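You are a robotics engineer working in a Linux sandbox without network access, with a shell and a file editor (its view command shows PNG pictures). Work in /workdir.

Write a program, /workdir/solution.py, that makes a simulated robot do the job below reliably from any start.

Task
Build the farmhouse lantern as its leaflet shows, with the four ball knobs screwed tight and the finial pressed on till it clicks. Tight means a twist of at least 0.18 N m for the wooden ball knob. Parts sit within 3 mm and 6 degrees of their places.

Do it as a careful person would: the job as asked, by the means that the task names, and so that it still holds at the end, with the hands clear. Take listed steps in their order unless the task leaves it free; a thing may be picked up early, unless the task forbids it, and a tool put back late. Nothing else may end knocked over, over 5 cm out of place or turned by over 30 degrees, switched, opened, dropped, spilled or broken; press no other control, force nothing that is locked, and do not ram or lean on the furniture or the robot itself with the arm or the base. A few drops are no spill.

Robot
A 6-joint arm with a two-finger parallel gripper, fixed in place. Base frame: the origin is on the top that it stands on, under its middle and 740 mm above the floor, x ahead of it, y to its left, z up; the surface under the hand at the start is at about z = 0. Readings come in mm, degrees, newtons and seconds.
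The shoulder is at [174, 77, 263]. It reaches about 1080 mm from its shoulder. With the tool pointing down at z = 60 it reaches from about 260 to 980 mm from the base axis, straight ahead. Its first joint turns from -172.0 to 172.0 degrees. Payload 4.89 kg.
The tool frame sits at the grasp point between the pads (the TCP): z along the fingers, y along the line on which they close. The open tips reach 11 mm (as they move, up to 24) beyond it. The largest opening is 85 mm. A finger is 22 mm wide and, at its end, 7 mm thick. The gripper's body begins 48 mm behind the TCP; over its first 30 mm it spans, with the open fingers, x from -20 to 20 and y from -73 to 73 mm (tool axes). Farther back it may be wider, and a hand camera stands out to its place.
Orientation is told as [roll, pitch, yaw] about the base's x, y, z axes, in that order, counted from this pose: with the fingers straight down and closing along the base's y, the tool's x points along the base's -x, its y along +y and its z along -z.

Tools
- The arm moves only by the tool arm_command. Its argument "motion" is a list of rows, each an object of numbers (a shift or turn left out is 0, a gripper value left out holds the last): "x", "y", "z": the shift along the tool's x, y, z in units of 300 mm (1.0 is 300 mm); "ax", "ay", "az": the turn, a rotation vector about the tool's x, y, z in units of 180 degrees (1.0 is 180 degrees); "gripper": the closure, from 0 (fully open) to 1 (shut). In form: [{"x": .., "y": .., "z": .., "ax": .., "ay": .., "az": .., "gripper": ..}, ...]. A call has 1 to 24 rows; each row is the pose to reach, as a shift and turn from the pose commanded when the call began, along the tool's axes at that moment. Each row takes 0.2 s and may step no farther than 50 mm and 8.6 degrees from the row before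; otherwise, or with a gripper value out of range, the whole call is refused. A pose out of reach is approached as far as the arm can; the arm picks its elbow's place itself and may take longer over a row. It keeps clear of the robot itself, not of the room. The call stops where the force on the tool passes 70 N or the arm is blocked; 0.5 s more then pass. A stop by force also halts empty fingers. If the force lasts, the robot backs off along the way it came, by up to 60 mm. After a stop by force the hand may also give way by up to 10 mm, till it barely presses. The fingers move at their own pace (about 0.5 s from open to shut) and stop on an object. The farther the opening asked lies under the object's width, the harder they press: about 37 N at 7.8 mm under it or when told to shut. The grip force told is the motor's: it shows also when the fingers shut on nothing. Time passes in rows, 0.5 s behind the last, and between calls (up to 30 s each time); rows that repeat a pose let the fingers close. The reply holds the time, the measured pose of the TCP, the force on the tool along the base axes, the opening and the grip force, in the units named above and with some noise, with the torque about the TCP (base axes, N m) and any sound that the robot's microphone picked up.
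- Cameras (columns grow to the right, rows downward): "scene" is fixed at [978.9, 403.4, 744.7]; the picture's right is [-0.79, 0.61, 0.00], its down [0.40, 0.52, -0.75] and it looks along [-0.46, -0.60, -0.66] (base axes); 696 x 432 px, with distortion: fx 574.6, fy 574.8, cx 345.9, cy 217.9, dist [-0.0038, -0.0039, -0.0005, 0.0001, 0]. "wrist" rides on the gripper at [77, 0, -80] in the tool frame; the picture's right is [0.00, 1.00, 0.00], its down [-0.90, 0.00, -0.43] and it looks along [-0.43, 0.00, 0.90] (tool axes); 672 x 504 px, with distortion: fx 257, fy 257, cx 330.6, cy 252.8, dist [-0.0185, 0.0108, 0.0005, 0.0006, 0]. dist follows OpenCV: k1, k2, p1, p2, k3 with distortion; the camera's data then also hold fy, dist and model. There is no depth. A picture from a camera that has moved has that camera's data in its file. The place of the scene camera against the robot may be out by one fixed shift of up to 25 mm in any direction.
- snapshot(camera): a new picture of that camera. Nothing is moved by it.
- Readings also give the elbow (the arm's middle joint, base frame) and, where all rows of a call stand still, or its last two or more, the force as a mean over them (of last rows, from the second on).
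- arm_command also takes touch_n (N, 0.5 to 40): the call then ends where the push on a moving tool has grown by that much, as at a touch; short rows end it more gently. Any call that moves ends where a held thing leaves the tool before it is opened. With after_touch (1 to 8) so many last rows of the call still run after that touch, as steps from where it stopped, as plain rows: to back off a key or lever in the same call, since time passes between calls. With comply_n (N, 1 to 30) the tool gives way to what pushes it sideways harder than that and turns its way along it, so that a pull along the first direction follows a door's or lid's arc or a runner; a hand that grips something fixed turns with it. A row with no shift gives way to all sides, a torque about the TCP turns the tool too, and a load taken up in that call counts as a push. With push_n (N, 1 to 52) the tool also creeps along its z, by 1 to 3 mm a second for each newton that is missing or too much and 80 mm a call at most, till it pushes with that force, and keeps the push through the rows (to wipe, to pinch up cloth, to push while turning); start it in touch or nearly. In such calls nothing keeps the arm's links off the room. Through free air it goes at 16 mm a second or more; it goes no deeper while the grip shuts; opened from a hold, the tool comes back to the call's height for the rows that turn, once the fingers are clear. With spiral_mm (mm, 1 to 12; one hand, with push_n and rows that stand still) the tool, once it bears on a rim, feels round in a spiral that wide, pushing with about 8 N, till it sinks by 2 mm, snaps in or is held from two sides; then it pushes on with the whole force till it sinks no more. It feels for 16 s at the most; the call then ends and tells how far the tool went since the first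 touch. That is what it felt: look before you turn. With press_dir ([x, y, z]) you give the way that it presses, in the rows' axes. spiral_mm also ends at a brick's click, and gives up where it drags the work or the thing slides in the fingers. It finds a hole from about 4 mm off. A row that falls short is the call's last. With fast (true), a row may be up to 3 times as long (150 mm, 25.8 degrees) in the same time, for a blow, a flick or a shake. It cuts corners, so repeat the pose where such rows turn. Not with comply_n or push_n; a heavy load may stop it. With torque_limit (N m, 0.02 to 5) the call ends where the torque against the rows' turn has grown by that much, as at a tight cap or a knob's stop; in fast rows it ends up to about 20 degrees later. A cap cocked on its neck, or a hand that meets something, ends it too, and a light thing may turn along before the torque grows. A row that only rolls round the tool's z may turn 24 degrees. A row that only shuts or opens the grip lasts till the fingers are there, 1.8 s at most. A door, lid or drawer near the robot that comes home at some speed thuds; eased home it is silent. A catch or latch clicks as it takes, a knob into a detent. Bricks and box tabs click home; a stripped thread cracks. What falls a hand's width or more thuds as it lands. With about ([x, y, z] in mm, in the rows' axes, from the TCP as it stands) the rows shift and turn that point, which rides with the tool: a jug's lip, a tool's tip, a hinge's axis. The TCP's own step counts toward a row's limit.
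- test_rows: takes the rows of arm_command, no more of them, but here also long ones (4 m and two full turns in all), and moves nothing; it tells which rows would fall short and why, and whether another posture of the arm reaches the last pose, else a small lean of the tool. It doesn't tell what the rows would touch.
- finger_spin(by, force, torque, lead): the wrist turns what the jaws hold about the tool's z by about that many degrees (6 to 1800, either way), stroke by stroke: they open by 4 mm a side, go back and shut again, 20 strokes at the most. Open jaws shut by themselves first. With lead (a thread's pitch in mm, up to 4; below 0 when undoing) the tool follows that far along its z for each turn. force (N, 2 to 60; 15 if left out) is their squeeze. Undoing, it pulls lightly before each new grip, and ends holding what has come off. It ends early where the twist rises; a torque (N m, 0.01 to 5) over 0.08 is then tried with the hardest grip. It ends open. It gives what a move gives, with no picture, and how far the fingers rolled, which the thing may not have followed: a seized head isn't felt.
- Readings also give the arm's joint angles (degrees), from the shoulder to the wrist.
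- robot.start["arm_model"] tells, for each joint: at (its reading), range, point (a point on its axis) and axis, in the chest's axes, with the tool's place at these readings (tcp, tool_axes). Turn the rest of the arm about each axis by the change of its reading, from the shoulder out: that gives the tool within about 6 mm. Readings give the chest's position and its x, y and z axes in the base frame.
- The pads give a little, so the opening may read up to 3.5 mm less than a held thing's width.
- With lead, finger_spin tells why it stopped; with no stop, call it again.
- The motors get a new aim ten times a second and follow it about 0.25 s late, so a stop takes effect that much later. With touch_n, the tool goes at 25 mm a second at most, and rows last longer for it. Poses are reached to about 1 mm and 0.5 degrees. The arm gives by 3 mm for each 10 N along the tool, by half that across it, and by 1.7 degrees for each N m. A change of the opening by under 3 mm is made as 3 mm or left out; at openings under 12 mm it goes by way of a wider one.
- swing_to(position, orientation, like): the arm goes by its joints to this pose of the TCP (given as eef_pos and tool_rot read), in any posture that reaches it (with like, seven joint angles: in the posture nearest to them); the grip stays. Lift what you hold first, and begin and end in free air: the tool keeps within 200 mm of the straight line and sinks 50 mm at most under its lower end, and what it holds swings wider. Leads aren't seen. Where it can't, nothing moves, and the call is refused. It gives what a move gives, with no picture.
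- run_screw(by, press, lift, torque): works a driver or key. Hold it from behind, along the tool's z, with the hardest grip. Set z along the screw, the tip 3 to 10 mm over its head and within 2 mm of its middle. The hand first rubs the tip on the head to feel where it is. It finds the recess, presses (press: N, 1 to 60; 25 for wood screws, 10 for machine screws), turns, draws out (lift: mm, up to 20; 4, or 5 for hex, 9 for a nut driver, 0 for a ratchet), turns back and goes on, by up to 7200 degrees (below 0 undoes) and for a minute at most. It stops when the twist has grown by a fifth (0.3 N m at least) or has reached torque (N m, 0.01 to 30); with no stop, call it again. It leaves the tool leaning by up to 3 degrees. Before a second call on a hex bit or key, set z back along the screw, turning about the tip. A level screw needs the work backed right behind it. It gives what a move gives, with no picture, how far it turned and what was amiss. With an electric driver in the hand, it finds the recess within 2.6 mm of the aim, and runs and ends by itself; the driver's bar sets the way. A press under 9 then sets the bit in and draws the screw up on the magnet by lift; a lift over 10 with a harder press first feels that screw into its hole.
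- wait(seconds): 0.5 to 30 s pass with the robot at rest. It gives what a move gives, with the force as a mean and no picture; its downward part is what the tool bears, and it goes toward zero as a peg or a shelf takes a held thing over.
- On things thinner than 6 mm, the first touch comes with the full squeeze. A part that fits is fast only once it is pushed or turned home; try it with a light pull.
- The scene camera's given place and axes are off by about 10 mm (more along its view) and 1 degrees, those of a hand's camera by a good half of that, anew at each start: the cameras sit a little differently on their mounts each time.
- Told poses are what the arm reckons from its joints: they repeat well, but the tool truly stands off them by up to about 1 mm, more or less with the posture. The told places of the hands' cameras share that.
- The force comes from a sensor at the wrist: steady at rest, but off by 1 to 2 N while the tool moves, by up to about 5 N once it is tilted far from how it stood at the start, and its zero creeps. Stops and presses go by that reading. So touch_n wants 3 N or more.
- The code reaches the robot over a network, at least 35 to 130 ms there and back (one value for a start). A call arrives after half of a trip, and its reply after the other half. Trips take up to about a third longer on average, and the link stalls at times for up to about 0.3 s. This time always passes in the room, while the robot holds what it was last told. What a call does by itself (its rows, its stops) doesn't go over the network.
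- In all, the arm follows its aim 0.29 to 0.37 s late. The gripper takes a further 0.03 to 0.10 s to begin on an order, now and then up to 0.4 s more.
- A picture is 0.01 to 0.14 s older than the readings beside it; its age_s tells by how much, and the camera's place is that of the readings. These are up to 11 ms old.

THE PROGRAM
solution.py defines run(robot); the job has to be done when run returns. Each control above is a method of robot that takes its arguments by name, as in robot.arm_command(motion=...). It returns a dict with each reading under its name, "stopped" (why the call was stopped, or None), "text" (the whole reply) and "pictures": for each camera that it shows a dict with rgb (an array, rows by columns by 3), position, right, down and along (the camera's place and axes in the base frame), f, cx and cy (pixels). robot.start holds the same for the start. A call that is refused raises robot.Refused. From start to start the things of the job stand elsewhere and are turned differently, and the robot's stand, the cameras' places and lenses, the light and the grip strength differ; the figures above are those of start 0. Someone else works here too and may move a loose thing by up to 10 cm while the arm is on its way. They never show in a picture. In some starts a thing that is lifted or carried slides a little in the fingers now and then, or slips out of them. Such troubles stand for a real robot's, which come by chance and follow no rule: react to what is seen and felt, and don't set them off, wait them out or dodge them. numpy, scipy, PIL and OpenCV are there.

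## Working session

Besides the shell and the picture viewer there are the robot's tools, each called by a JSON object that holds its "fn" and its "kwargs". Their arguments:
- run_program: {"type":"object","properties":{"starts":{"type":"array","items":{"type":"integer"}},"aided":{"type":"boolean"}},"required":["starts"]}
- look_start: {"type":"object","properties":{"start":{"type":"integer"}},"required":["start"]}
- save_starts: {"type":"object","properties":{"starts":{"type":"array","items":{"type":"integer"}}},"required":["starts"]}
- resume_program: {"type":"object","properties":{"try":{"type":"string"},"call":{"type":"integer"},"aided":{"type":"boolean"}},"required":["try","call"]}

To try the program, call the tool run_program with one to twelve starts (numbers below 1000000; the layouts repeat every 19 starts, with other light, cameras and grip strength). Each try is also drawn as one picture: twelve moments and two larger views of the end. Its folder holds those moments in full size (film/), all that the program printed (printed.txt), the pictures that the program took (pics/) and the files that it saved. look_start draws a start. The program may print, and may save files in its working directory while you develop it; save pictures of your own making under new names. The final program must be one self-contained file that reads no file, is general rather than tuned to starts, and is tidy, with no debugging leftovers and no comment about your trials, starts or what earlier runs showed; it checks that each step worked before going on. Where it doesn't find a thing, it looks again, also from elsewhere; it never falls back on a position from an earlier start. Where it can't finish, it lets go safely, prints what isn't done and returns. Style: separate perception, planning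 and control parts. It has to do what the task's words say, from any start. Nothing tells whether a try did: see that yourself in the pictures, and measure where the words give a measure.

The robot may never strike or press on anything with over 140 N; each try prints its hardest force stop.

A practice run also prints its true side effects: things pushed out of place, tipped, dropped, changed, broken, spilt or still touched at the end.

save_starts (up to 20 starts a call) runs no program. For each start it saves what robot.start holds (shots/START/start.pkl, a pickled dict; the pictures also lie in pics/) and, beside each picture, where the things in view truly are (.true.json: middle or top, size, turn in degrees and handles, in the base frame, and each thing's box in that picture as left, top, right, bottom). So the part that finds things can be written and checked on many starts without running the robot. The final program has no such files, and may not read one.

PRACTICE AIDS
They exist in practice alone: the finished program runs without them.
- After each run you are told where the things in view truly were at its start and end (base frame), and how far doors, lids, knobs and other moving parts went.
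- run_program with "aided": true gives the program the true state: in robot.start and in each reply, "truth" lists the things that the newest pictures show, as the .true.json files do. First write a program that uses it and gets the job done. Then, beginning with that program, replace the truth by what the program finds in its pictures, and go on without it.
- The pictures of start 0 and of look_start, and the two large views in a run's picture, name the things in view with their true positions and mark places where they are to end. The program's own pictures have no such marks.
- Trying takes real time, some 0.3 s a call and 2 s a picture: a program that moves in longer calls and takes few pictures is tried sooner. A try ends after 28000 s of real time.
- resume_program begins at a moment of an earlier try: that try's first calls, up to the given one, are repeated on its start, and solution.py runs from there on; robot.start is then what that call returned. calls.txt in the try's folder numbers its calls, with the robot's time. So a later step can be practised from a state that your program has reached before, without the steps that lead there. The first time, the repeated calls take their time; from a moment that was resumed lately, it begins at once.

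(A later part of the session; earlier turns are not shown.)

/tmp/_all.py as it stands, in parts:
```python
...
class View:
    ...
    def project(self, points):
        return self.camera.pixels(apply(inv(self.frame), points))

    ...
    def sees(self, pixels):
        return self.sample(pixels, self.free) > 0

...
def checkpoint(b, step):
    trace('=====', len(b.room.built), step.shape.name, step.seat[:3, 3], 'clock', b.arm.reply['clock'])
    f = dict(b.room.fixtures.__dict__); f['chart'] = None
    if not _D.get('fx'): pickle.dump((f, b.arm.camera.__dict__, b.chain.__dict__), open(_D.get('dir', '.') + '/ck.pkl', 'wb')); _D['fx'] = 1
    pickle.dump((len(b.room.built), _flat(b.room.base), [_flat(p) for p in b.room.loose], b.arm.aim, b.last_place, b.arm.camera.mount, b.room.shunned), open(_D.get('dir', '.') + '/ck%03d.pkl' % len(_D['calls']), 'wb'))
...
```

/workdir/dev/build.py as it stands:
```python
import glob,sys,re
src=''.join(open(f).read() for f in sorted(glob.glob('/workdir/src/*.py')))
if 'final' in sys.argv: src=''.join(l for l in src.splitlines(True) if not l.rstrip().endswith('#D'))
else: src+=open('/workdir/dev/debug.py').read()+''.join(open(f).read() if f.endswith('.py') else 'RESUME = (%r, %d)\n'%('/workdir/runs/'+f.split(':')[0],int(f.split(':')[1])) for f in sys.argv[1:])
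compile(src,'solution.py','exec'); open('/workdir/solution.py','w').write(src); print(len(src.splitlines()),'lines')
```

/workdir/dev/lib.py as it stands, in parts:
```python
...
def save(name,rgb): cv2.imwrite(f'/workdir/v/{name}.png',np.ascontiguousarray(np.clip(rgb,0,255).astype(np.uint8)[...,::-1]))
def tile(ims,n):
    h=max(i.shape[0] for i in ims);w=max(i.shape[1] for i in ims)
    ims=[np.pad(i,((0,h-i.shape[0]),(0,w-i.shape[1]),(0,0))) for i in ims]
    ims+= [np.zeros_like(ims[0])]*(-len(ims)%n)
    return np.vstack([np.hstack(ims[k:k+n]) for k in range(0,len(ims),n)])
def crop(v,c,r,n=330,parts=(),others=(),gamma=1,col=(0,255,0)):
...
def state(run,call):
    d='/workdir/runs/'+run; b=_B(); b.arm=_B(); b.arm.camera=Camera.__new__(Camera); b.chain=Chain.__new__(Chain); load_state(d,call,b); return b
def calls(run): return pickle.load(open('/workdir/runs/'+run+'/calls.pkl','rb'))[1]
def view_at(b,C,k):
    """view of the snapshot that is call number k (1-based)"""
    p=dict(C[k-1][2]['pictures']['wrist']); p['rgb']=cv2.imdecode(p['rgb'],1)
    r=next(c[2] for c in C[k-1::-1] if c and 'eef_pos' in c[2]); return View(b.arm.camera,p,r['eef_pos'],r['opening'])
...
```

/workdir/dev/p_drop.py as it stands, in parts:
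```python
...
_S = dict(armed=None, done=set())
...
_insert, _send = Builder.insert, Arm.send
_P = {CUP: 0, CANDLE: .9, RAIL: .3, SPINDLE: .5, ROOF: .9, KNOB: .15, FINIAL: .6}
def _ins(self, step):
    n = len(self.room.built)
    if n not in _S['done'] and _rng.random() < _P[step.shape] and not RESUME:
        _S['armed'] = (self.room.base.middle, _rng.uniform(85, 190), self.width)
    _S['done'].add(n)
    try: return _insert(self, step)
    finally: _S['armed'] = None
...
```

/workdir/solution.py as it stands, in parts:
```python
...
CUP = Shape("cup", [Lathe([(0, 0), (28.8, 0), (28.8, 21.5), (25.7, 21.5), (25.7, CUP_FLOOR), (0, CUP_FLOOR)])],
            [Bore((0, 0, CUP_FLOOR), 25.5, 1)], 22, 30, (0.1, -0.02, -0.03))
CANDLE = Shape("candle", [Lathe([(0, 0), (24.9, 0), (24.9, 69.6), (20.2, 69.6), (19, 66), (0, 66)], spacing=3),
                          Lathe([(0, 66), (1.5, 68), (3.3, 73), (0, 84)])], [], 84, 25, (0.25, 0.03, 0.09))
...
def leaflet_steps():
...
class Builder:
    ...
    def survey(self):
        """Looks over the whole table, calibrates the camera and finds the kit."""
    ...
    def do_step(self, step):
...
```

```bash
cd /workdir; for d in runs/032_start*; do grep -E "cup" $d/log.txt | grep -E "examine|look about|TROUBLE" | head -6 | cut -c1-170 | sed "s|^|${d#runs/} |"; done | head -50; sed -n '/^def examine/,/^def find_base/p' src/22_search.py | head -120
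```

```text
032_start1 [35] examine cup [ 558.2 -430.2   20.2] tilt 0.0 hd -0.0 sc 0.71 -> cup [ 557.9 -430.3   20.7] tilt 0.0 hd -0.0 sc 0.64 2
032_start10 [35] examine cup [ 456.8 -381.6   20.2] tilt 0.0 hd 0.0 sc 0.69 -> cup [ 456.6 -381.8   20.5] tilt 0.0 hd 0.0 sc 0.64 2
032_start13 [35] examine cup [ 493.5 -418.6   19.9] tilt 0.0 hd 0.0 sc 0.74 -> cup [ 493.6 -418.6   20.1] tilt 0.0 hd 0.0 sc 0.67 2
032_start16 [35] examine cup [ 474.9 -409.7   20. ] tilt 0.0 hd 0.0 sc 0.74 -> cup [ 475.2 -409.8   20.3] tilt 0.0 hd 0.0 sc 0.70 2
032_start18 [35] examine cup [ 486.1 -415.3   19.8] tilt 0.0 hd 0.0 sc 0.78 -> cup [ 485.9 -415.2   19.5] tilt 0.0 hd 0.0 sc 0.70 2
032_start2 [35] examine cup [ 467.6 -437.8   19.8] tilt 0.0 hd -0.0 sc 0.63 -> cup [ 467.2 -437.4   20.2] tilt 0.0 hd -0.0 sc 0.66 2
032_start3 [35] examine cup [ 495.3 -403.    19.4] tilt 0.0 hd -0.0 sc 0.74 -> cup [ 495.  -402.5   19.1] tilt 0.0 hd -0.0 sc 0.69 2
032_start4 [35] examine cup [ 482.6 -400.9   19.7] tilt 0.0 hd -0.0 sc 0.79 -> cup [ 482.1 -400.9   20. ] tilt 0.0 hd -0.0 sc 0.65 2
032_start4 [46] TROUBLE the cup slipped out of the fingers
032_start4 [81] look about [ 482.12 -400.86    0.  ] ['cup [ 470.  -407.2   21. ] tilt 0.0 hd -0.0 sc 0.41']
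032_start7 [35] examine cup [ 475.7 -410.2   19.3] tilt 0.0 hd 0.0 sc 0.74 -> cup [ 475.  -410.4   20.2] tilt 0.0 hd 0.0 sc 0.71 2
032_start7 [46] TROUBLE the cup slipped out of the fingers
032_start7 [81] look about [ 419.26 -162.95    0.  ] ['cup [ 463.3 -252.3   22.8] tilt 8.9 hd 3.1 sc 0.33']
032_start7 [93] look about [ 435.5 -190.2    0. ] ['cup [ 463.2 -252.1   22.6] tilt 7.6 hd -170.5 sc 0.38']
032_start7 [105] look about [ 475.04 -410.44    0.  ] ['cup [ 463.4 -251.3   24. ] tilt 12.9 hd -91.7 sc 0.49']
032_start7 [114] examine cup [ 463.4 -251.3   24. ] tilt 12.9 hd -91.7 sc 0.49 -> cup [ 463.5 -251.6   34.3] tilt 33.7 hd -85.0 sc 0.66 3
032_start9 [35] examine cup [ 476.5 -409.9   19.3] tilt 0.0 hd -0.0 sc 0.69 -> cup [ 475.7 -410.1   20.5] tilt 0.0 hd -0.0 sc 0.65 2
def examine(part, views, others):
    """The best fit of a part near its last known pose, in views from several sides."""
    if part.shape is KNOB:
        fits = knob_fits(part, views, others)
    else:
        rough = fit(part, views, stiffness(4, 2), (10, 5, 3), others)
        if part.shape is CANDLE and part.tilt > STANDING:
            rough = flame_first(rough, views)
        fits = (fit(guess, views, stiffness(4, 5), (6, 3, 2), others) for guess in rocked(rough))
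    best = max(fits, key=lambda option: option.score * (1 if is_grounded(option) else 0.7))
    best.score *= likelihood(best, views, others)
    return tidied(best)


def credible(part):
    """Whether the part's fit is good enough to believe in it; a bare wooden knob is faint on a wooden table."""
    return part.score > (0.33 if part.shape is KNOB else 0.45)


def fit_stray(guess, views, others):
    """The best fit of a part that may lean on something; its patch of colour tells little of how it is turned."""
    def best_of(guesses, spans):
        return max((fit(option, views, stiffness(8, 12), spans, others) for option in guesses), key=lambda option: option.score)

    if guess.shape in (RAIL, ROOF):
        rolls = range(0, 180, 30) if guess.shape is RAIL else (0, -8, 8)
        turns = [spin(guess.pose[:3, 0], roll) for roll in rolls]
    else:
        turns = [align(guess.axis, spin(EZ, yaw) @ spin(EY, tilt) @ EZ) for yaw in range(0, 360, 30) for tilt in (40, 75)]
    best = best_of((guess.turned(turn, guess.middle).moved(pose(lift * EZ)) for turn in turns for lift in (-6, 4)), (12, 7, 3))
    if guess.shape is not ROOF:
        along = best.pose[:3, 0 if guess.shape is RAIL else 2]
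        best = best_of((best.moved(pose(shift * along)) for shift in (0, -10, 10, -20, 20)), (10, 6, 3, 2))
    best.score *= likelihood(best, views, others)
    return best


def resting_candidates(views, low, high, wanted, known):
    chart = Chart(views, low, high, known)
    for rest in RESTS:
        for guess in chart.matches(rest, wanted[rest.shape] + 3) if wanted.get(rest.shape) else ():
            if not any(overlaps(guess, other) for other in known):
                near = best_views(guess, views)
                part = fit(guess, near, stiffness(5.0, (5.0, 5.0, 8.0)), (6, 4, 2, 2), known)
                part.score *= likelihood(part, near, known)
                yield part


def stray_candidates(views, low, high, wanted, known):
    """The larger parts can come to rest on or against other things; their colours give them away."""
    for shape in filter(wanted.get, (RAIL, ROOF, CANDLE, SPINDLE)):
        for guess in Cloud(shape, views, low, high, known).matches(wanted[shape] + 2):
            part = fit_stray(guess, views, known)
            if all(other.distance(part.middle[None])[0] > 2 for other in known):
                yield part


def find_parts(views, low, high, wanted, known=()):
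    """Searches a region for so many parts of each wanted shape, apart from the known ones."""
    candidates = list(resting_candidates(views, low, high, wanted, known))
    if known:
        plain = {part.shape for part in candidates if part.score > 0.65 and wanted[part.shape] == 1}
        candidates += stray_candidates(views, low, high, {shape: wanted[shape] for shape in wanted.keys() - plain}, known)
    found = []
    for part in sorted(candidates, key=lambda candidate: -candidate.score):
        if (part.score > 0.3 and sum(other.shape is part.shape for other in found) < wanted[part.shape]
                and not any(overlaps(part, other) for other in found)):
            found.append(part)
    return [tidied(part) for part in found]


def find_base(base, steps, views, others):
```

```bash
cd /workdir; export OMP_NUM_THREADS=1 OPENBLAS_NUM_THREADS=1; grep -E "cup|TROUBLE" runs/032_start4/log.txt | cut -c1-190 | head -14; echo; grep -E "cup|TROUBLE" runs/032_start7/log.txt | cut -c1-190 | head -24; sed -n '1,/^class Chart/p' src/22_search.py | head -5; sed -n '/^def likeness/,/^def examine/p' src/22_search.py; cat src/21_fit.py
```

```text
cup [ 482.6 -400.9   19.7] tilt 0.0 hd -0.0 sc 0.79
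[29] ===== 0 cup [ 0.  0. 22.] clock 40.5
[35] examine cup [ 482.6 -400.9   19.7] tilt 0.0 hd -0.0 sc 0.79 -> cup [ 482.1 -400.9   20. ] tilt 0.0 hd -0.0 sc 0.65 2
[35] plan cup [ 482.1 -400.9   20. ] tilt 0.0 hd -0.0 sc 0.65 merit 14 lean 0 None
[38] pregrasp cup [ 482.1 -400.9   20. ] tilt 0.0 hd -0.0 sc 0.65 -> cup [ 482.6 -400.5   19.4] tilt 0.4 hd 0.0 sc 0.71
[46] TROUBLE the cup slipped out of the fingers
[81] look about [ 482.12 -400.86    0.  ] ['cup [ 470.  -407.2   21. ] tilt 0.0 hd -0.0 sc 0.41']
<run_path>.Trouble: no cup was found
RuntimeError: lost cup at 0

cup [ 475.7 -410.2   19.3] tilt 0.0 hd 0.0 sc 0.74
[29] ===== 0 cup [ 0.  0. 22.] clock 42.6
[35] examine cup [ 475.7 -410.2   19.3] tilt 0.0 hd 0.0 sc 0.74 -> cup [ 475.  -410.4   20.2] tilt 0.0 hd 0.0 sc 0.71 2
[35] plan cup [ 475.  -410.4   20.2] tilt 0.0 hd 0.0 sc 0.71 merit 14 lean 0 None
[38] pregrasp cup [ 475.  -410.4   20.2] tilt 0.0 hd 0.0 sc 0.71 -> cup [ 474.9 -410.6   19.8] tilt 0.2 hd 0.0 sc 0.62
[46] TROUBLE the cup slipped out of the fingers
[81] look about [ 419.26 -162.95    0.  ] ['cup [ 463.3 -252.3   22.8] tilt 8.9 hd 3.1 sc 0.33']
[93] look about [ 435.5 -190.2    0. ] ['cup [ 463.2 -252.1   22.6] tilt 7.6 hd -170.5 sc 0.38']
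[105] look about [ 475.04 -410.44    0.  ] ['cup [ 463.4 -251.3   24. ] tilt 12.9 hd -91.7 sc 0.49']
[114] examine cup [ 463.4 -251.3   24. ] tilt 12.9 hd -91.7 sc 0.49 -> cup [ 463.5 -251.6   34.3] tilt 33.7 hd -85.0 sc 0.66 3
[114] plan cup [ 463.5 -251.6   34.3] tilt 33.7 hd -85.0 sc 0.66 merit 20 lean 17 cup [ 427.5 -421.5   20. ] tilt 0.0 hd -90.0 sc 0.00
[117] pregrasp cup [ 463.5 -251.6   34.3] tilt 33.7 hd -85.0 sc 0.66 -> cup [ 463.3 -251.9   34.4] tilt 33.6 hd -85.6 sc 0.62
[133] examine cup [ 427.5 -421.5   20. ] tilt 0.0 hd 0.0 sc 1.00 -> cup [ 427.5 -421.8   20.2] tilt 0.0 hd -0.0 sc 0.68 2
[133] plan cup [ 427.5 -421.8   20.2] tilt 0.0 hd -0.0 sc 0.68 merit 14 lean 0 None
[136] pregrasp cup [ 427.5 -421.8   20.2] tilt 0.0 hd -0.0 sc 0.68 -> cup [ 427.2 -421.9   19.9] tilt 0.3 hd 0.0 sc 0.63
[195] TROUBLE the rail slipped out of the fingers
[233] TROUBLE the rail was missed
[309] TROUBLE the rail is not firmly on its seat
[338] TROUBLE the rail is not firmly on its seat
[367] TROUBLE the rail is not firmly on its seat
[396] TROUBLE the rail is not firmly on its seat
[425] TROUBLE the rail is not firmly on its seat
[454] TROUBLE the rail is not firmly on its seat
[483] TROUBLE the rail is not firmly on its seat


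class Chart:


SIGHT_STEPS = np.r_[2.0, 4, 7, 11, np.arange(16, 200, 7)]


@dataclass
class Evidence:
    """The edges that pictures show next to a part's outline."""
    offsets: np.ndarray       # pixels from the outline, three candidates for each point
    strengths: np.ndarray
    by_part: np.ndarray       # how the outline's points move in the picture when the part is nudged
    by_mount: np.ndarray      # the same for the camera's mount
    source: np.ndarray        # which view each point is from

    def weigh(self, moved, blur):
        """For each point: how well an edge supports it, and where that edge is."""
        likely = self.strengths * np.exp(-0.5 * ((self.offsets - moved[:, None]) / blur) ** 2)
        total = likely.sum(1)
        return total / (total + 0.15), (likely * self.offsets).sum(1) / (total + 1e-9)

    def score(self, moved):
        """The share of the outline that lies on edges, averaged with that share for its worst level direction."""
        support = (self.strengths * np.exp(-0.5 * ((self.offsets - moved[:, None]) / 0.8) ** 2)).max(1)
        shifts = self.by_part[:, :2]
        shares = np.linalg.eigvals(np.linalg.solve(shifts.T @ shifts + 1e-6 * np.eye(2), shifts.T * support @ shifts))
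        return float((support.mean() + shares.real.min()) / 2 * len(support) / (len(support) + 5))


def visible_outline(part, view, others=()):
    eye = view.eye
    points, tangents = part.edges(eye)
    if len(points):
        keep = view.sees(view.project(points))
        points, tangents = points[keep], tangents[keep]
    if len(points):
        towards = unit(eye - points)
        sight = points[:, None] + towards[:, None] * SIGHT_STEPS[:, None]
        keep = abs((towards * tangents).sum(1)) < 0.97
        keep &= part.distance(sight[:, SIGHT_STEPS < part.shape.height + part.shape.radius], 1).min(1) > -0.35
        for other in others:
            if other is not part:
                keep &= other.distance(sight, 1).min(1) > 0.5
        points, tangents = points[keep], tangents[keep]
    return points, tangents


def gather(part, views, span, others=()):
    """Looks for edges within span pixels of the part's outline."""
    steps = np.arange(-span - 1, span + 1.01, 0.5)
    rows = []
    for index, view in enumerate(views):
        points, tangents = visible_outline(part, view, others)
        if len(points) < 6:
            continue
        pixels = view.project(points)
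        slopes = (view.project(points[:, None] + 0.1 * np.eye(3)) - pixels[:, None]) / 0.1
        along = unit(np.einsum("nk,nkj->nj", tangents, slopes))
        across = along[:, ::-1] * (1, -1)
        line = pixels[:, None] + across[:, None] * steps[:, None]
        colour = np.mean([view.sample(line + side * along[:, None], view.smooth) for side in (-1, 0, 1)], axis=0)
        change = (colour[:, 2:] - colour[:, :-2]) / (colour.mean((1, 2), keepdims=True) + 25)
        grey = change.mean(2)
        edge = np.sqrt(grey ** 2 + 1.5 * ((change - grey[..., None]) ** 2).sum(2)) * view.sees(line[:, 1:-1])
        before, here, after = edge[:, :-2], edge[:, 1:-1], edge[:, 2:]
        peaks = np.where((here > before) & (here >= after) & (before * after > 0), here, 0)
        offsets = steps[2:-2] + 0.25 * (before - after) / np.minimum(before - 2 * here + after, -1e-6)
        best = np.argsort(-peaks, axis=1)[:, :3]
        peaks = np.take_along_axis(peaks, best, 1) ** 2
        shift = np.einsum("nkj,nj->nk", slopes, across)
        turning = np.radians(1.0)
        rows.append((np.clip(np.take_along_axis(offsets, best, 1), -99, 99), peaks / (peaks + part.shape.contrast ** 2),
                     np.c_[shift, np.cross(points - part.pose[:3, 3], shift) * turning],
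                     -np.c_[shift @ view.tool[:3, :3], np.cross(points - view.eye, shift) @ view.tool[:3, :3] * turning],
                     np.full(len(points), index)))
    return Evidence(*(np.concatenate(column) for column in zip(*rows))) if rows else None


def stiffness(shift, turn, frame=None):
    """How firmly a fit is held to its first guess, given the guess's doubts along and about the frame's axes."""
    axes = np.kron(np.eye(2), np.eye(3) if frame is None else frame[:3, :3])
    return axes @ np.diag(1 / np.r_[np.broadcast_to(shift, 3), np.broadcast_to(turn, 3)] ** 2) @ axes.T


def fit(part, views, held_by, spans=(5, 3, 2), others=()):
    """The part, moved till its outline lies on the edges in the views; its score tells how well (0 to 1)."""
    guess, part = part.pose, Part(part.shape, part.pose)
    for span in spans:
        evidence = gather(part, views, span, others)
        if evidence is None:
            return Part(part.shape, guess)
        astray = np.r_[part.pose[:3, 3] - guess[:3, 3], turn_of(part.pose @ inv(guess))]
        step = np.zeros(6)
        for blur in np.geomspace(span / 2, max(span / 6, 0.5), 7):
            weight, offset = evidence.weigh(evidence.by_part @ step, blur)
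            weighted = evidence.by_part.T * weight * 0.5
            step = np.linalg.solve(weighted @ evidence.by_part + held_by, weighted @ offset - held_by @ astray)
        part = Part(part.shape, nudged(part.pose, step), evidence.score(evidence.by_part @ step))
    return part


def refine_mount(camera, sightings, others):
    """Improves the camera's calibration from parts that were each fitted in several views: (part, views) pairs."""
    normal, pull = stiffness(1.5, 0.2), np.zeros(6)
    for part, views in sightings:
        evidence = gather(part, views, 2, others)
        if evidence is not None:
            weight, offset = evidence.weigh(np.zeros(len(evidence.offsets)), 0.6)
            slopes = np.c_[evidence.by_mount, evidence.by_part]
            both, right = slopes.T * weight @ slopes, slopes.T * weight @ offset
            share = both[:6, 6:] @ inv(both[6:, 6:] + stiffness(5.0, 2.0))
            normal += both[:6, :6] - share @ both[6:, :6]
            pull += right[:6] - share @ right[6:]
    camera.mount = nudged(camera.mount, np.linalg.solve(normal, pull))
```

```bash
cd /workdir; python - <<'E'
s=open('dev/p_drop.py').read()
s=s.replace("_P = {CUP: 0, CANDLE: .9,","_P = {CUP: 1, CANDLE: 0,").replace("_rng.uniform(85, 190)","_rng.uniform(85, 240)")
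s+='''
def _bld(self):
    self.survey()
    for step in leaflet_steps()[:2]:
        checkpoint(self, step); self.do_step(step)
Builder.build = _bld
_dostep = Builder.do_step
_rec = Builder.recover
def _rcv(self, step):
    _S['n'] = _S.get('n', 0) + 1
    if _S['n'] > 2: raise RuntimeError('enough')
    return _rec(self, step)
Builder.recover = _rcv
'''
open('dev/p_cup.py','w').write(s)
E
python dev/build.py dev/p_cup.py; python -c "import ast;ast.parse(open('solution.py').read())"
```

```text
2435 lines
```

{"fn": "run_program", "kwargs": {"starts": [0,1,2,3,4,5,6,8,9,10], "aided": true}}

```text
start 0: the program ran to its end; ended at 301 s after 225 calls; force stops 0; side effects: none; picture: runs/036_start0/film.png
truly, at the start (base frame, mm): slate lantern base middle [479.0, -76.0, 94.0], turned 58.0 degrees; candle cup middle [508.0, -412.0, 20.0], turned 176.0 degrees; flameless candle middle [517.0, -325.0, 51.0], turned 79.0 degrees; lantern rail middle [273.0, -157.0, 16.0], turned -178.0 degrees; lantern rail middle [654.0, -97.0, 14.0], turned 131.0 degrees; lantern rail middle [273.0, -214.0, 16.0], turned -179.0 degrees; lantern rail middle [797.0, -130.0, 16.0], turned -34.0 degrees; white spindle middle [297.0, -357.0, 49.0], turned -62.0 degrees; white spindle middle [676.0, -453.0, 49.0], turned -10.0 degrees; white spindle middle [225.0, -419.0, 49.0], turned 126.0 degrees; white spindle middle [571.0, -433.0, 49.0], turned -51.0 degrees; lantern rail middle [285.0, -258.0, 16.0], turned 175.0 degrees; lantern rail middle [643.0, -270.0, 16.0], turned 176.0 degrees; lantern rail middle [78.0, -277.0, 16.0], turned -153.0 degrees; lantern rail middle [643.0, -327.0, 16.0], turned 175.0 degrees; lantern roof middle [106.0, -432.0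, 37.0], turned 109.0 degrees
truly, at the end (base frame, mm): slate lantern base middle [479.0, -76.0, 94.0], turned 58.0 degrees; candle cup middle [479.0, -79.0, 38.0], turned -171.0 degrees; flameless candle middle [479.0, -77.0, 81.0], turned 92.0 degrees; lantern rail middle [273.0, -157.0, 16.0], turned -178.0 degrees; lantern rail middle [654.0, -97.0, 14.0], turned 131.0 degrees; lantern rail middle [273.0, -214.0, 16.0], turned -179.0 degrees; lantern rail middle [797.0, -130.0, 16.0], turned -34.0 degrees; white spindle middle [297.0, -357.0, 49.0], turned -62.0 degrees; white spindle middle [676.0, -453.0, 49.0], turned -10.0 degrees; white spindle middle [225.0, -419.0, 49.0], turned 126.0 degrees; white spindle middle [571.0, -433.0, 49.0], turned -51.0 degrees; lantern rail middle [285.0, -258.0, 16.0], turned 175.0 degrees; lantern rail middle [643.0, -270.0, 16.0], turned 176.0 degrees; lantern rail middle [78.0, -277.0, 16.0], turned -153.0 degrees; lantern rail middle [643.0, -327.0, 16.0], turned 175.0 degrees; lantern roof middle [106.0, -432.0, 37.0], turned 109.0 degrees
The lantern is built.

start 1: the program ran to its end; ended at 201 s after 137 calls; force stops 0; side effects: none; picture: runs/036_start1/film.png
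truly, at the start (base frame, mm): slate lantern base middle [429.0, -255.0, 98.0], turned -180.0 degrees; candle cup middle [557.0, -430.0, 20.0], turned -153.0 degrees; flameless candle middle [388.0, -440.0, 51.0], turned 45.0 degrees; lantern rail middle [244.0, -170.0, 16.0], turned -178.0 degrees; lantern rail middle [762.0, -121.0, 15.0], turned 81.0 degrees; lantern rail middle [268.0, -212.0, 16.0], turned -3.0 degrees; lantern rail middle [611.0, -166.0, 16.0], turned 160.0 degrees; white spindle middle [277.0, -455.0, 49.0], turned -44.0 degrees; white spindle middle [691.0, -413.0, 49.0], turned -123.0 degrees; white spindle middle [185.0, -452.0, 49.0], turned 64.0 degrees; white spindle middle [468.0, -360.0, 49.0], turned 29.0 degrees; lantern rail middle [244.0, -284.0, 16.0], turned -180.0 degrees; lantern rail middle [614.0, -283.0, 16.0], turned 176.0 degrees; lantern rail middle [244.0, -341.0, 16.0], turned 179.0 degrees; lantern rail middle [614.0, -340.0, 16.0], turned 175.0 degrees; lantern roof middle [63.0, -365.0, 37.0], turned 53.0 degrees
truly, at the end (base frame, mm): slate lantern base middle [429.0, -255.0, 98.0], turned -180.0 degrees; candle cup middle [429.0, -255.0, 42.0], turned -150.0 degrees; flameless candle middle [429.0, -255.0, 85.0], turned 45.0 degrees; lantern rail middle [244.0, -170.0, 16.0], turned -178.0 degrees; lantern rail middle [762.0, -121.0, 15.0], turned 81.0 degrees; lantern rail middle [268.0, -212.0, 16.0], turned -3.0 degrees; lantern rail middle [611.0, -166.0, 16.0], turned 160.0 degrees; white spindle middle [277.0, -455.0, 49.0], turned -44.0 degrees; white spindle middle [691.0, -413.0, 49.0], turned -123.0 degrees; white spindle middle [185.0, -452.0, 49.0], turned 64.0 degrees; white spindle middle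 [468.0, -360.0, 49.0], turned 29.0 degrees; lantern rail middle [244.0, -284.0, 16.0], turned -180.0 degrees; lantern rail middle [614.0, -283.0, 16.0], turned 176.0 degrees; lantern rail middle [244.0, -341.0, 16.0], turned 179.0 degrees; lantern rail middle [614.0, -340.0, 16.0], turned 175.0 degrees; lantern roof middle [63.0, -365.0, 37.0], turned 53.0 degrees
The lantern is built.

start 2: the program ran to its end; ended at 184 s after 125 calls; force stops 0; side effects: none; picture: runs/036_start2/film.png
truly, at the start (base frame, mm): slate lantern base middle [418.0, -205.0, 98.0], turned -70.0 degrees; candle cup middle [467.0, -437.0, 20.0], turned -4.0 degrees; flameless candle middle [436.0, -359.0, 51.0], turned 79.0 degrees; lantern rail middle [245.0, -170.0, 16.0], turned -178.0 degrees; lantern rail middle [647.0, -148.0, 16.0], turned 42.0 degrees; lantern rail middle [245.0, -227.0, 16.0], turned -179.0 degrees; lantern rail middle [615.0, -227.0, 16.0], turned 177.0 degrees; white spindle middle [314.0, -403.0, 49.0], turned 13.0 degrees; white spindle middle [680.0, -420.0, 49.0], turned -152.0 degrees; white spindle middle [237.0, -456.0, 49.0], turned 154.0 degrees; white spindle middle [588.0, -455.0, 49.0], turned -20.0 degrees; lantern rail middle [245.0, -284.0, 16.0], turned -180.0 degrees; lantern rail middle [615.0, -284.0, 16.0], turned 176.0 degrees; lantern rail middle [245.0, -341.0, 16.0], turned 179.0 degrees; lantern rail middle [615.0, -341.0, 16.0], turned 175.0 degrees; lantern roof middle [27.0, -400.0, 37.0], turned 83.0 degrees
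truly, at the end (base frame, mm): slate lantern base middle [418.0, -205.0, 98.0], turned -70.0 degrees; candle cup middle [418.0, -205.0, 42.0], turned -3.0 degrees; flameless candle middle [418.0, -205.0, 85.0], turned 99.0 degrees; lantern rail middle [245.0, -170.0, 16.0], turned -178.0 degrees; lantern rail middle [647.0, -148.0, 16.0], turned 42.0 degrees; lantern rail middle [245.0, -227.0, 16.0], turned -179.0 degrees; lantern rail middle [615.0, -227.0, 16.0], turned 177.0 degrees; white spindle middle [314.0, -403.0, 49.0], turned 13.0 degrees; white spindle middle [680.0, -420.0, 49.0], turned -152.0 degrees; white spindle middle [237.0, -456.0, 49.0], turned 154.0 degrees; white spindle middle [588.0, -455.0, 49.0], turned -20.0 degrees; lantern rail middle [245.0, -284.0, 16.0], turned -180.0 degrees; lantern rail middle [615.0, -284.0, 16.0], turned 176.0 degrees; lantern rail middle [245.0, -341.0, 16.0], turned 179.0 degrees; lantern rail middle [615.0, -341.0, 16.0], turned 175.0 degrees; lantern roof middle [27.0, -400.0, 37.0], turned 83.0 degrees
The lantern is built.

start 3: the program ran to its end; ended at 578 s after 467 calls; force stops 0; side effects: none; picture: runs/036_start3/film.png
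truly, at the start (base frame, mm): slate lantern base middle [456.0, -186.0, 98.0], turned -93.0 degrees; candle cup middle [495.0, -402.0, 20.0], turned -73.0 degrees; flameless candle middle [384.0, -410.0, 51.0], turned -180.0 degrees; lantern rail middle [274.0, -113.0, 7.0], turned -4.0 degrees; lantern rail middle [613.0, -228.0, 16.0], turned -93.0 degrees; lantern rail middle [263.0, -195.0, 16.0], turned -143.0 degrees; lantern rail middle [602.0, -34.0, 7.0], turned 176.0 degrees; white spindle middle [319.0, -417.0, 49.0], turned 8.0 degrees; white spindle middle [603.0, -395.0, 49.0], turned 69.0 degrees; white spindle middle [137.0, -299.0, 49.0], turned 129.0 degrees; white spindle middle [632.0, -461.0, 49.0], turned -17.0 degrees; lantern rail middle [244.0, -284.0, 16.0], turned -180.0 degrees; lantern rail middle [418.0, -316.0, 16.0], turned 11.0 degrees; lantern rail middle [244.0, -341.0, 16.0], turned 179.0 degrees; lantern rail middle [689.0, -374.0, 16.0], turned -85.0 degrees; lantern roof middle [52.0, -421.0, 37.0], turned -157.0 degrees
truly, at the end (base frame, mm): slate lantern base middle [456.0, -186.0, 98.0], turned -93.0 degrees; candle cup middle [545.0, -345.0, 20.0], turned -156.0 degrees; flameless candle middle [384.0, -410.0, 51.0], turned -180.0 degrees; lantern rail middle [274.0, -113.0, 7.0], turned -4.0 degrees; lantern rail middle [613.0, -228.0, 16.0], turned -93.0 degrees; lantern rail middle [263.0, -195.0, 16.0], turned -143.0 degrees; lantern rail middle [602.0, -34.0, 7.0], turned 176.0 degrees; white spindle middle [319.0, -417.0, 49.0], turned 8.0 degrees; white spindle middle [603.0, -395.0, 49.0], turned 69.0 degrees; white spindle middle [137.0, -299.0, 49.0], turned 129.0 degrees; white spindle middle [632.0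, -461.0, 49.0], turned -17.0 degrees; lantern rail middle [244.0, -284.0, 16.0], turned -180.0 degrees; lantern rail middle [418.0, -316.0, 16.0], turned 11.0 degrees; lantern rail middle [244.0, -341.0, 16.0], turned 179.0 degrees; lantern rail middle [689.0, -374.0, 16.0], turned -85.0 degrees; lantern roof middle [52.0, -421.0, 37.0], turned -157.0 degrees
Traceback (most recent call last):
  File "solution.py", line 2383, in run
    try: _run(_Rec(robot))
         ~~~~^^^^^^^^^^^^^
  File "solution.py", line 2324, in run
    builder.build()
    ~~~~~~~~~~~~~^^
  File "solution.py", line 2427, in _bld
    checkpoint(self, step); self.do_step(step)
                            ~~~~~~~~~~~~^^^^^^
  File "solution.py", line 2286, in do_step
    self.recover(step)
    ~~~~~~~~~~~~^^^^^^
  File "solution.py", line 2433, in _rcv
    if _S['n'] > 2: raise RuntimeError('enough')
                    ^^^^^^^^^^^^^^^^^^^^^^^^^^^^
RuntimeError: enough

start 4: the program ran to its end; ended at 204 s after 137 calls; force stops 0; side effects: none; picture: runs/036_start4/film.png
truly, at the start (base frame, mm): slate lantern base middle [437.0, -246.0, 98.0], turned -180.0 degrees; candle cup middle [482.0, -401.0, 20.0], turned -180.0 degrees; flameless candle middle [392.0, -401.0, 51.0], turned -180.0 degrees; lantern rail middle [286.0, -122.0, 16.0], turned 39.0 degrees; lantern rail middle [756.0, -172.0, 16.0], turned -3.0 degrees; lantern rail middle [274.0, -216.0, 16.0], turned 5.0 degrees; lantern rail middle [622.0, -217.0, 16.0], turned 177.0 degrees; white spindle middle [322.0, -435.0, 49.0], turned -54.0 degrees; white spindle middle [552.0, -442.0, 49.0], turned -51.0 degrees; white spindle middle [228.0, -455.0, 49.0], turned 74.0 degrees; white spindle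 middle [653.0, -450.0, 49.0], turned 111.0 degrees; lantern rail middle [97.0, -318.0, 16.0], turned -16.0 degrees; lantern rail middle [622.0, -274.0, 16.0], turned 176.0 degrees; lantern rail middle [247.0, -371.0, 16.0], turned 177.0 degrees; lantern rail middle [662.0, -357.0, 16.0], turned -137.0 degrees; lantern roof middle [84.0, -439.0, 37.0], turned 90.0 degrees
truly, at the end (base frame, mm): slate lantern base middle [437.0, -246.0, 98.0], turned -180.0 degrees; candle cup middle [437.0, -246.0, 42.0], turned 177.0 degrees; flameless candle middle [437.0, -246.0, 85.0], turned -164.0 degrees; lantern rail middle [286.0, -122.0, 16.0], turned 39.0 degrees; lantern rail middle [756.0, -172.0, 16.0], turned -3.0 degrees; lantern rail middle [274.0, -216.0, 16.0], turned 5.0 degrees; lantern rail middle [622.0, -217.0, 16.0], turned 177.0 degrees; white spindle middle [322.0, -435.0, 49.0], turned -54.0 degrees; white spindle middle [552.0, -442.0, 49.0], turned -51.0 degrees; white spindle middle [228.0, -455.0, 49.0], turned 74.0 degrees; white spindle middle [653.0, -450.0, 49.0], turned 111.0 degrees; lantern rail middle [97.0, -318.0, 16.0], turned -16.0 degrees; lantern rail middle [622.0, -274.0, 16.0], turned 176.0 degrees; lantern rail middle [247.0, -371.0, 16.0], turned 177.0 degrees; lantern rail middle [662.0, -357.0, 16.0], turned -137.0 degrees; lantern roof middle [84.0, -439.0, 37.0], turned 90.0 degrees
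The lantern is built.

start 5: the program ran to its end; ended at 184 s after 128 calls; force stops 0; side effects: none; picture: runs/036_start5/film.png
truly, at the start (base frame, mm): slate lantern base middle [429.0, -255.0, 98.0], turned -180.0 degrees; candle cup middle [685.0, -431.0, 20.0], turned -88.0 degrees; flameless candle middle [406.0, -425.0, 51.0], turned 149.0 degrees; lantern rail middle [261.0, -116.0, 13.0], turned 18.0 degrees; lantern rail middle [592.0, -51.0, 7.0], turned -85.0 degrees; lantern rail middle [244.0, -227.0, 16.0], turned -179.0 degrees; lantern rail middle [711.0, -48.0, 7.0], turned 36.0 degrees; white spindle middle [290.0, -401.0, 49.0], turned 5.0 degrees; white spindle middle [527.0, -401.0, 49.0], turned 164.0 degrees; white spindle middle [225.0, -330.0, 49.0], turned -55.0 degrees; white spindle middle [588.0, -459.0, 49.0], turned 86.0 degrees; lantern rail middle [244.0, -284.0, 16.0], turned -180.0 degrees; lantern rail middle [614.0, -283.0, 16.0], turned 176.0 degrees; lantern rail middle [169.0, -388.0, 16.0], turned -87.0 degrees; lantern rail middle [614.0, -340.0, 16.0], turned 175.0 degrees; lantern roof middle [-13.0, -360.0, 36.0], turned 113.0 degrees
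truly, at the end (base frame, mm): slate lantern base middle [429.0, -255.0, 98.0], turned -180.0 degrees; candle cup middle [429.0, -255.0, 42.0], turned -100.0 degrees; flameless candle middle [429.0, -255.0, 85.0], turned 119.0 degrees; lantern rail middle [261.0, -116.0, 13.0], turned 18.0 degrees; lantern rail middle [592.0, -51.0, 7.0], turned -85.0 degrees; lantern rail middle [244.0, -227.0, 16.0], turned -179.0 degrees; lantern rail middle [711.0, -48.0, 7.0], turned 36.0 degrees; white spindle middle [290.0, -401.0, 49.0], turned 5.0 degrees; white spindle middle [527.0, -401.0, 49.0], turned 164.0 degrees; white spindle middle [225.0, -330.0, 49.0], turned -55.0 degrees; white spindle middle [588.0, -459.0, 49.0], turned 86.0 degrees; lantern rail middle [244.0, -284.0, 16.0], turned -180.0 degrees; lantern rail middle [614.0, -283.0, 16.0], turned 176.0 degrees; lantern rail middle [169.0, -388.0, 16.0], turned -87.0 degrees; lantern rail middle [614.0, -340.0, 16.0], turned 175.0 degrees; lantern roof middle [-13.0, -360.0, 36.0], turned 113.0 degrees
The lantern is built.

start 6: the program ran to its end; ended at 208 s after 149 calls; force stops 0; side effects: none; picture: runs/036_start6/film.png
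truly, at the start (base frame, mm): slate lantern base middle [494.0, -127.0, 96.0], turned -9.0 degrees; candle cup middle [524.0, -409.0, 20.0], turned -180.0 degrees; flameless candle middle [439.0, -452.0, 51.0], turned 83.0 degrees; lantern rail middle [356.0, -133.0, 16.0], turned -84.0 degrees; lantern rail middle [664.0, -169.0, 16.0], turned 178.0 degrees; lantern rail middle [294.0, -227.0, 16.0], turned -179.0 degrees; lantern rail middle [684.0, -70.0, 7.0], turned -4.0 degrees; white spindle middle [438.0, -372.0, 49.0], turned 178.0 degrees; white spindle middle [740.0, -436.0, 49.0], turned 57.0 degrees; white spindle middle [261.0, -464.0, 49.0], turned -71.0 degrees; white spindle middle [607.0, -407.0, 49.0], turned 89.0 degrees; lantern rail middle [294.0, -284.0, 16.0], turned -180.0 degrees; lantern rail middle [622.0, -262.0, 16.0], turned -168.0 degrees; lantern rail middle [308.0, -372.0, 16.0], turned -88.0 degrees; lantern rail middle [664.0, -340.0, 16.0], turned 175.0 degrees; lantern roof middle [109.0, -385.0, 37.0], turned 87.0 degrees
truly, at the end (base frame, mm): slate lantern base middle [494.0, -127.0, 96.0], turned -9.0 degrees; candle cup middle [494.0, -130.0, 40.0], turned 176.0 degrees; flameless candle middle [494.0, -128.0, 83.0], turned 93.0 degrees; lantern rail middle [356.0, -133.0, 16.0], turned -84.0 degrees; lantern rail middle [664.0, -169.0, 16.0], turned 178.0 degrees; lantern rail middle [294.0, -227.0, 16.0], turned -179.0 degrees; lantern rail middle [684.0, -70.0, 7.0], turned -4.0 degrees; white spindle middle [438.0, -372.0, 49.0], turned 178.0 degrees; white spindle middle [740.0, -436.0, 49.0], turned 57.0 degrees; white spindle middle [261.0, -464.0, 49.0], turned -71.0 degrees; white spindle middle [607.0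, -407.0, 49.0], turned 89.0 degrees; lantern rail middle [294.0, -284.0, 16.0], turned -180.0 degrees; lantern rail middle [622.0, -262.0, 16.0], turned -168.0 degrees; lantern rail middle [308.0, -372.0, 16.0], turned -88.0 degrees; lantern rail middle [664.0, -340.0, 16.0], turned 175.0 degrees; lantern roof middle [109.0, -385.0, 37.0], turned 87.0 degrees
The lantern is built.

start 8: the program ran to its end; ended at 553 s after 459 calls; force stops 0; side effects: none; picture: runs/036_start8/film.png
truly, at the start (base frame, mm): slate lantern base middle [434.0, -116.0, 95.0], turned -74.0 degrees; candle cup middle [475.0, -410.0, 20.0], turned -180.0 degrees; flameless candle middle [382.0, -431.0, 51.0], turned 51.0 degrees; lantern rail middle [252.0, -132.0, 16.0], turned 77.0 degrees; lantern rail middle [764.0, -146.0, 16.0], turned 107.0 degrees; lantern rail middle [245.0, -227.0, 16.0], turned -179.0 degrees; lantern rail middle [694.0, -143.0, 16.0], turned -97.0 degrees; white spindle middle [314.0, -400.0, 49.0], turned -98.0 degrees; white spindle middle [473.0, -283.0, 49.0], turned -175.0 degrees; white spindle middle [230.0, -395.0, 49.0], turned -151.0 degrees; white spindle middle [354.0, -307.0, 49.0], turned 123.0 degrees; lantern rail middle [245.0, -284.0, 16.0], turned -180.0 degrees; lantern rail middle [615.0, -284.0, 16.0], turned 176.0 degrees; lantern rail middle [245.0, -341.0, 16.0], turned 179.0 degrees; lantern rail middle [615.0, -341.0, 16.0], turned 175.0 degrees; lantern roof middle [23.0, -363.0, 37.0], turned -4.0 degrees
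truly, at the end (base frame, mm): slate lantern base middle [434.0, -116.0, 95.0], turned -74.0 degrees; candle cup middle [516.0, -342.0, 20.0], turned -91.0 degrees; flameless candle middle [382.0, -431.0, 51.0], turned 51.0 degrees; lantern rail middle [252.0, -132.0, 16.0], turned 77.0 degrees; lantern rail middle [764.0, -146.0, 16.0], turned 107.0 degrees; lantern rail middle [245.0, -227.0, 16.0], turned -179.0 degrees; lantern rail middle [694.0, -143.0, 16.0], turned -97.0 degrees; white spindle middle [314.0, -400.0, 49.0], turned -98.0 degrees; white spindle middle [472.0, -282.0, 49.0], turned -176.0 degrees; white spindle middle [230.0, -395.0, 49.0], turned -151.0 degrees; white spindle middle [354.0, -307.0, 49.0], turned 123.0 degrees; lantern rail middle [245.0, -284.0, 16.0], turned -180.0 degrees; lantern rail middle [615.0, -284.0, 16.0], turned 176.0 degrees; lantern rail middle [245.0, -341.0, 16.0], turned 179.0 degrees; lantern rail middle [616.0, -341.0, 16.0], turned 175.0 degrees; lantern roof middle [23.0, -363.0, 37.0], turned -4.0 degrees
Traceback (most recent call last):
  File "solution.py", line 2383, in run
    try: _run(_Rec(robot))
         ~~~~^^^^^^^^^^^^^
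  File "solution.py", line 2324, in run
    builder.build()
    ~~~~~~~~~~~~~^^
  File "solution.py", line 2427, in _bld
    checkpoint(self, step); self.do_step(step)
                            ~~~~~~~~~~~~^^^^^^
  File "solution.py", line 2286, in do_step
    self.recover(step)
    ~~~~~~~~~~~~^^^^^^
  File "solution.py", line 2433, in _rcv
    if _S['n'] > 2: raise RuntimeError('enough')
                    ^^^^^^^^^^^^^^^^^^^^^^^^^^^^
RuntimeError: enough

start 9: the program ran to its end; ended at 187 s after 125 calls; force stops 0; side effects: none; picture: runs/036_start9/film.png
truly, at the start (base frame, mm): slate lantern base middle [430.0, -255.0, 98.0], turned 180.0 degrees; candle cup middle [475.0, -410.0, 20.0], turned -180.0 degrees; flameless candle middle [398.0, -420.0, 51.0], turned 20.0 degrees; lantern rail middle [245.0, -170.0, 16.0], turned -178.0 degrees; lantern rail middle [723.0, -45.0, 7.0], turned -4.0 degrees; lantern rail middle [245.0, -227.0, 16.0], turned -179.0 degrees; lantern rail middle [615.0, -227.0, 16.0], turned 177.0 degrees; white spindle middle [278.0, -455.0, 49.0], turned -42.0 degrees; white spindle middle [565.0, -420.0, 49.0], turned 180.0 degrees; white spindle middle [106.0, -448.0, 49.0], turned 67.0 degrees; white spindle middle [683.0, -417.0, 49.0], turned -143.0 degrees; lantern rail middle [245.0, -284.0, 16.0], turned 180.0 degrees; lantern rail middle [615.0, -284.0, 16.0], turned 176.0 degrees; lantern rail middle [202.0, -333.0, 16.0], turned -9.0 degrees; lantern rail middle [615.0, -341.0, 16.0], turned 175.0 degrees; lantern roof middle [-9.0, -362.0, 36.0], turned -12.0 degrees
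truly, at the end (base frame, mm): slate lantern base middle [430.0, -255.0, 98.0], turned 180.0 degrees; candle cup middle [430.0, -255.0, 42.0], turned 178.0 degrees; flameless candle middle [431.0, -255.0, 85.0], turned 20.0 degrees; lantern rail middle [245.0, -170.0, 16.0], turned -178.0 degrees; lantern rail middle [723.0, -45.0, 7.0], turned -4.0 degrees; lantern rail middle [245.0, -227.0, 16.0], turned -179.0 degrees; lantern rail middle [615.0, -227.0, 16.0], turned 177.0 degrees; white spindle middle [278.0, -455.0, 49.0], turned -42.0 degrees; white spindle middle [565.0, -420.0, 49.0], turned 180.0 degrees; white spindle middle [106.0, -448.0, 49.0], turned 67.0 degrees; white spindle middle [683.0, -417.0, 49.0], turned -143.0 degrees; lantern rail middle [245.0, -284.0, 16.0], turned 180.0 degrees; lantern rail middle [615.0, -284.0, 16.0], turned 176.0 degrees; lantern rail middle [202.0, -333.0, 16.0], turned -9.0 degrees; lantern rail middle [615.0, -341.0, 16.0], turned 175.0 degrees; lantern roof middle [-9.0, -362.0, 36.0], turned -12.0 degrees
The lantern is built.

start 10: the program ran to its end; ended at 201 s after 137 calls; force stops 0; side effects: none; picture: runs/036_start10/film.png
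truly, at the start (base frame, mm): slate lantern base middle [429.0, -254.0, 98.0], turned -180.0 degrees; candle cup middle [457.0, -381.0, 20.0], turned 12.0 degrees; flameless candle middle [384.0, -409.0, 51.0], turned -180.0 degrees; lantern rail middle [318.0, -105.0, 13.0], turned 136.0 degrees; lantern rail middle [594.0, -160.0, 16.0], turned 4.0 degrees; lantern rail middle [244.0, -227.0, 16.0], turned -179.0 degrees; lantern rail middle [614.0, -226.0, 16.0], turned 177.0 degrees; white spindle middle [276.0, -451.0, 49.0], turned -9.0 degrees; white spindle middle [545.0, -389.0, 49.0], turned -151.0 degrees; white spindle middle [198.0, -428.0, 49.0], turned 155.0 degrees; white spindle middle [599.0, -459.0, 49.0], turned 14.0 degrees; lantern rail middle [244.0, -284.0, 16.0], turned -180.0 degrees; lantern rail middle [614.0, -283.0, 16.0], turned 176.0 degrees; lantern rail middle [244.0, -341.0, 16.0], turned 179.0 degrees; lantern rail middle [649.0, -375.0, 16.0], turned -146.0 degrees; lantern roof middle [51.0, -356.0, 37.0], turned -50.0 degrees
truly, at the end (base frame, mm): slate lantern base middle [429.0, -254.0, 98.0], turned -180.0 degrees; candle cup middle [429.0, -255.0, 42.0], turned -30.0 degrees; flameless candle middle [429.0, -254.0, 85.0], turned -164.0 degrees; lantern rail middle [318.0, -105.0, 13.0], turned 136.0 degrees; lantern rail middle [594.0, -160.0, 16.0], turned 4.0 degrees; lantern rail middle [244.0, -227.0, 16.0], turned -179.0 degrees; lantern rail middle [614.0, -226.0, 16.0], turned 177.0 degrees; white spindle middle [276.0, -451.0, 49.0], turned -9.0 degrees; white spindle middle [545.0, -389.0, 49.0], turned -151.0 degrees; white spindle middle [198.0, -428.0, 49.0], turned 155.0 degrees; white spindle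 middle [599.0, -459.0, 49.0], turned 14.0 degrees; lantern rail middle [244.0, -284.0, 16.0], turned -180.0 degrees; lantern rail middle [614.0, -283.0, 16.0], turned 176.0 degrees; lantern rail middle [244.0, -341.0, 16.0], turned 179.0 degrees; lantern rail middle [649.0, -375.0, 16.0], turned -146.0 degrees; lantern roof middle [51.0, -356.0, 37.0], turned -50.0 degrees
The lantern is built.
```

```bash
cd /workdir; export OMP_NUM_THREADS=1 OPENBLAS_NUM_THREADS=1; for s in 3 8 0; do grep -E "cup|TROUBLE|DROP" runs/036_start$s/log.txt | cut -c1-150 | sed -n '6,12p'; echo; done; cat > dev/t64.py <<'E'
exec(open('/workdir/dev/lib.py').read())
ims=[]
for run,c in (('036_start3',(545,-345,20)),('036_start8',(516,-342,20))):
    b=state(run,29); C=calls(run)
    V=[view_at(b,C,k+1) for k,x in enumerate(C) if x[0]=='snapshot' and k>50]
    V=sorted([v for v in V if v.sees(v.project(np.array([c],float)))[0]],key=lambda v:np.linalg.norm(v.eye-c))
    ims+=[crop(v,c,45,260) for v in V[:8:2]]
b=state('036_start3',29); C=calls('036_start3')
ims+=[crop(view_at(b,C,k),(495,-402,20),45,260) for k in (32,35,38)]
save('a',tile(ims,4))
E
python dev/t64.py
```

```text
[45] DROP at 106.59 [ 479.4 -251.   232.1] ['heard: thud']
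[46] TROUBLE the cup slipped out of the fingers
[82] look about [ 479.1 -251.4    0. ] ['cup [ 545.  -345.5   20.3] tilt 0.0 hd 0.0 sc 0.40']
[94] look about [ 449.   -300.84    0.  ] ['cup [ 545.  -345.8   20.2] tilt 0.0 hd 0.0 sc 0.39']
[106] look about [ 570.46 -192.69    0.  ] ['cup [ 545.  -345.5   20.4] tilt 0.0 hd -0.0 sc 0.39']
[142] look about [ 495.22 -402.64    0.  ] ['cup [ 545.1 -345.8   20.4] tilt 0.0 hd -0.0 sc 0.42']
[154] look about [ 540. -480.    9.] ['cup [ 544.5 -348.4   23.9] tilt 7.6 hd -93.9 sc 0.31']

[45] DROP at 169.63 [ 485.8 -259.   199. ] 
[46] TROUBLE the cup slipped out of the fingers
[73] look about [ 485.8 -259.2    0. ] ['cup [ 516.1 -342.9   20.5] tilt 0.0 hd 0.0 sc 0.42']
[85] look about [ 464.12 -234.25    0.  ] ['cup [ 516.2 -342.7   20.7] tilt 0.0 hd -0.0 sc 0.43']
[133] look about [ 474.86 -410.3     0.  ] ['cup [ 516.2 -342.6   20.3] tilt 0.0 hd -0.0 sc 0.40']
[145] look about [ 540. -480.    9.] ['cup [ 516.  -342.4   20.4] tilt 0.0 hd 0.0 sc 0.43']
[157] look about [ 540. -260.    9.] ['cup [ 516.1 -342.8   20.7] tilt 0.0 hd 0.0 sc 0.41']

[46] DROP at 88.68 [ 505.6 -124.5  232.7] ['heard: thud']
[47] TROUBLE the cup slipped out of the fingers
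[83] look about [ 505.9 -124.5    0. ] ['cup [ 520.7 -189.1   15.1] tilt 7.7 hd 163.0 sc 0.43']
[95] look about [ 417.92 -178.87    0.  ] ['cup [ 516.5 -189.7   21.6] tilt 0.0 hd 0.0 sc 0.37']
[107] look about [ 576.17 -141.41    0.  ] ['cup [ 519.3 -189.    21.8] tilt 0.0 hd 0.0 sc 0.51']
[116] examine cup [ 519.3 -189.    21.8] tilt 0.0 hd 0.0 sc 0.51 -> cup [ 514.9 -188.5   20.4] tilt 7.4 hd 39.4 sc 0.54 3
[116] plan cup [ 514.9 -188.5   20.4] tilt 7.4 hd 39.4 sc 0.54 merit 5 lean 12 cup [ 429.5 -233.    20. ] tilt 0.0 hd 30.0 sc 0.00
```

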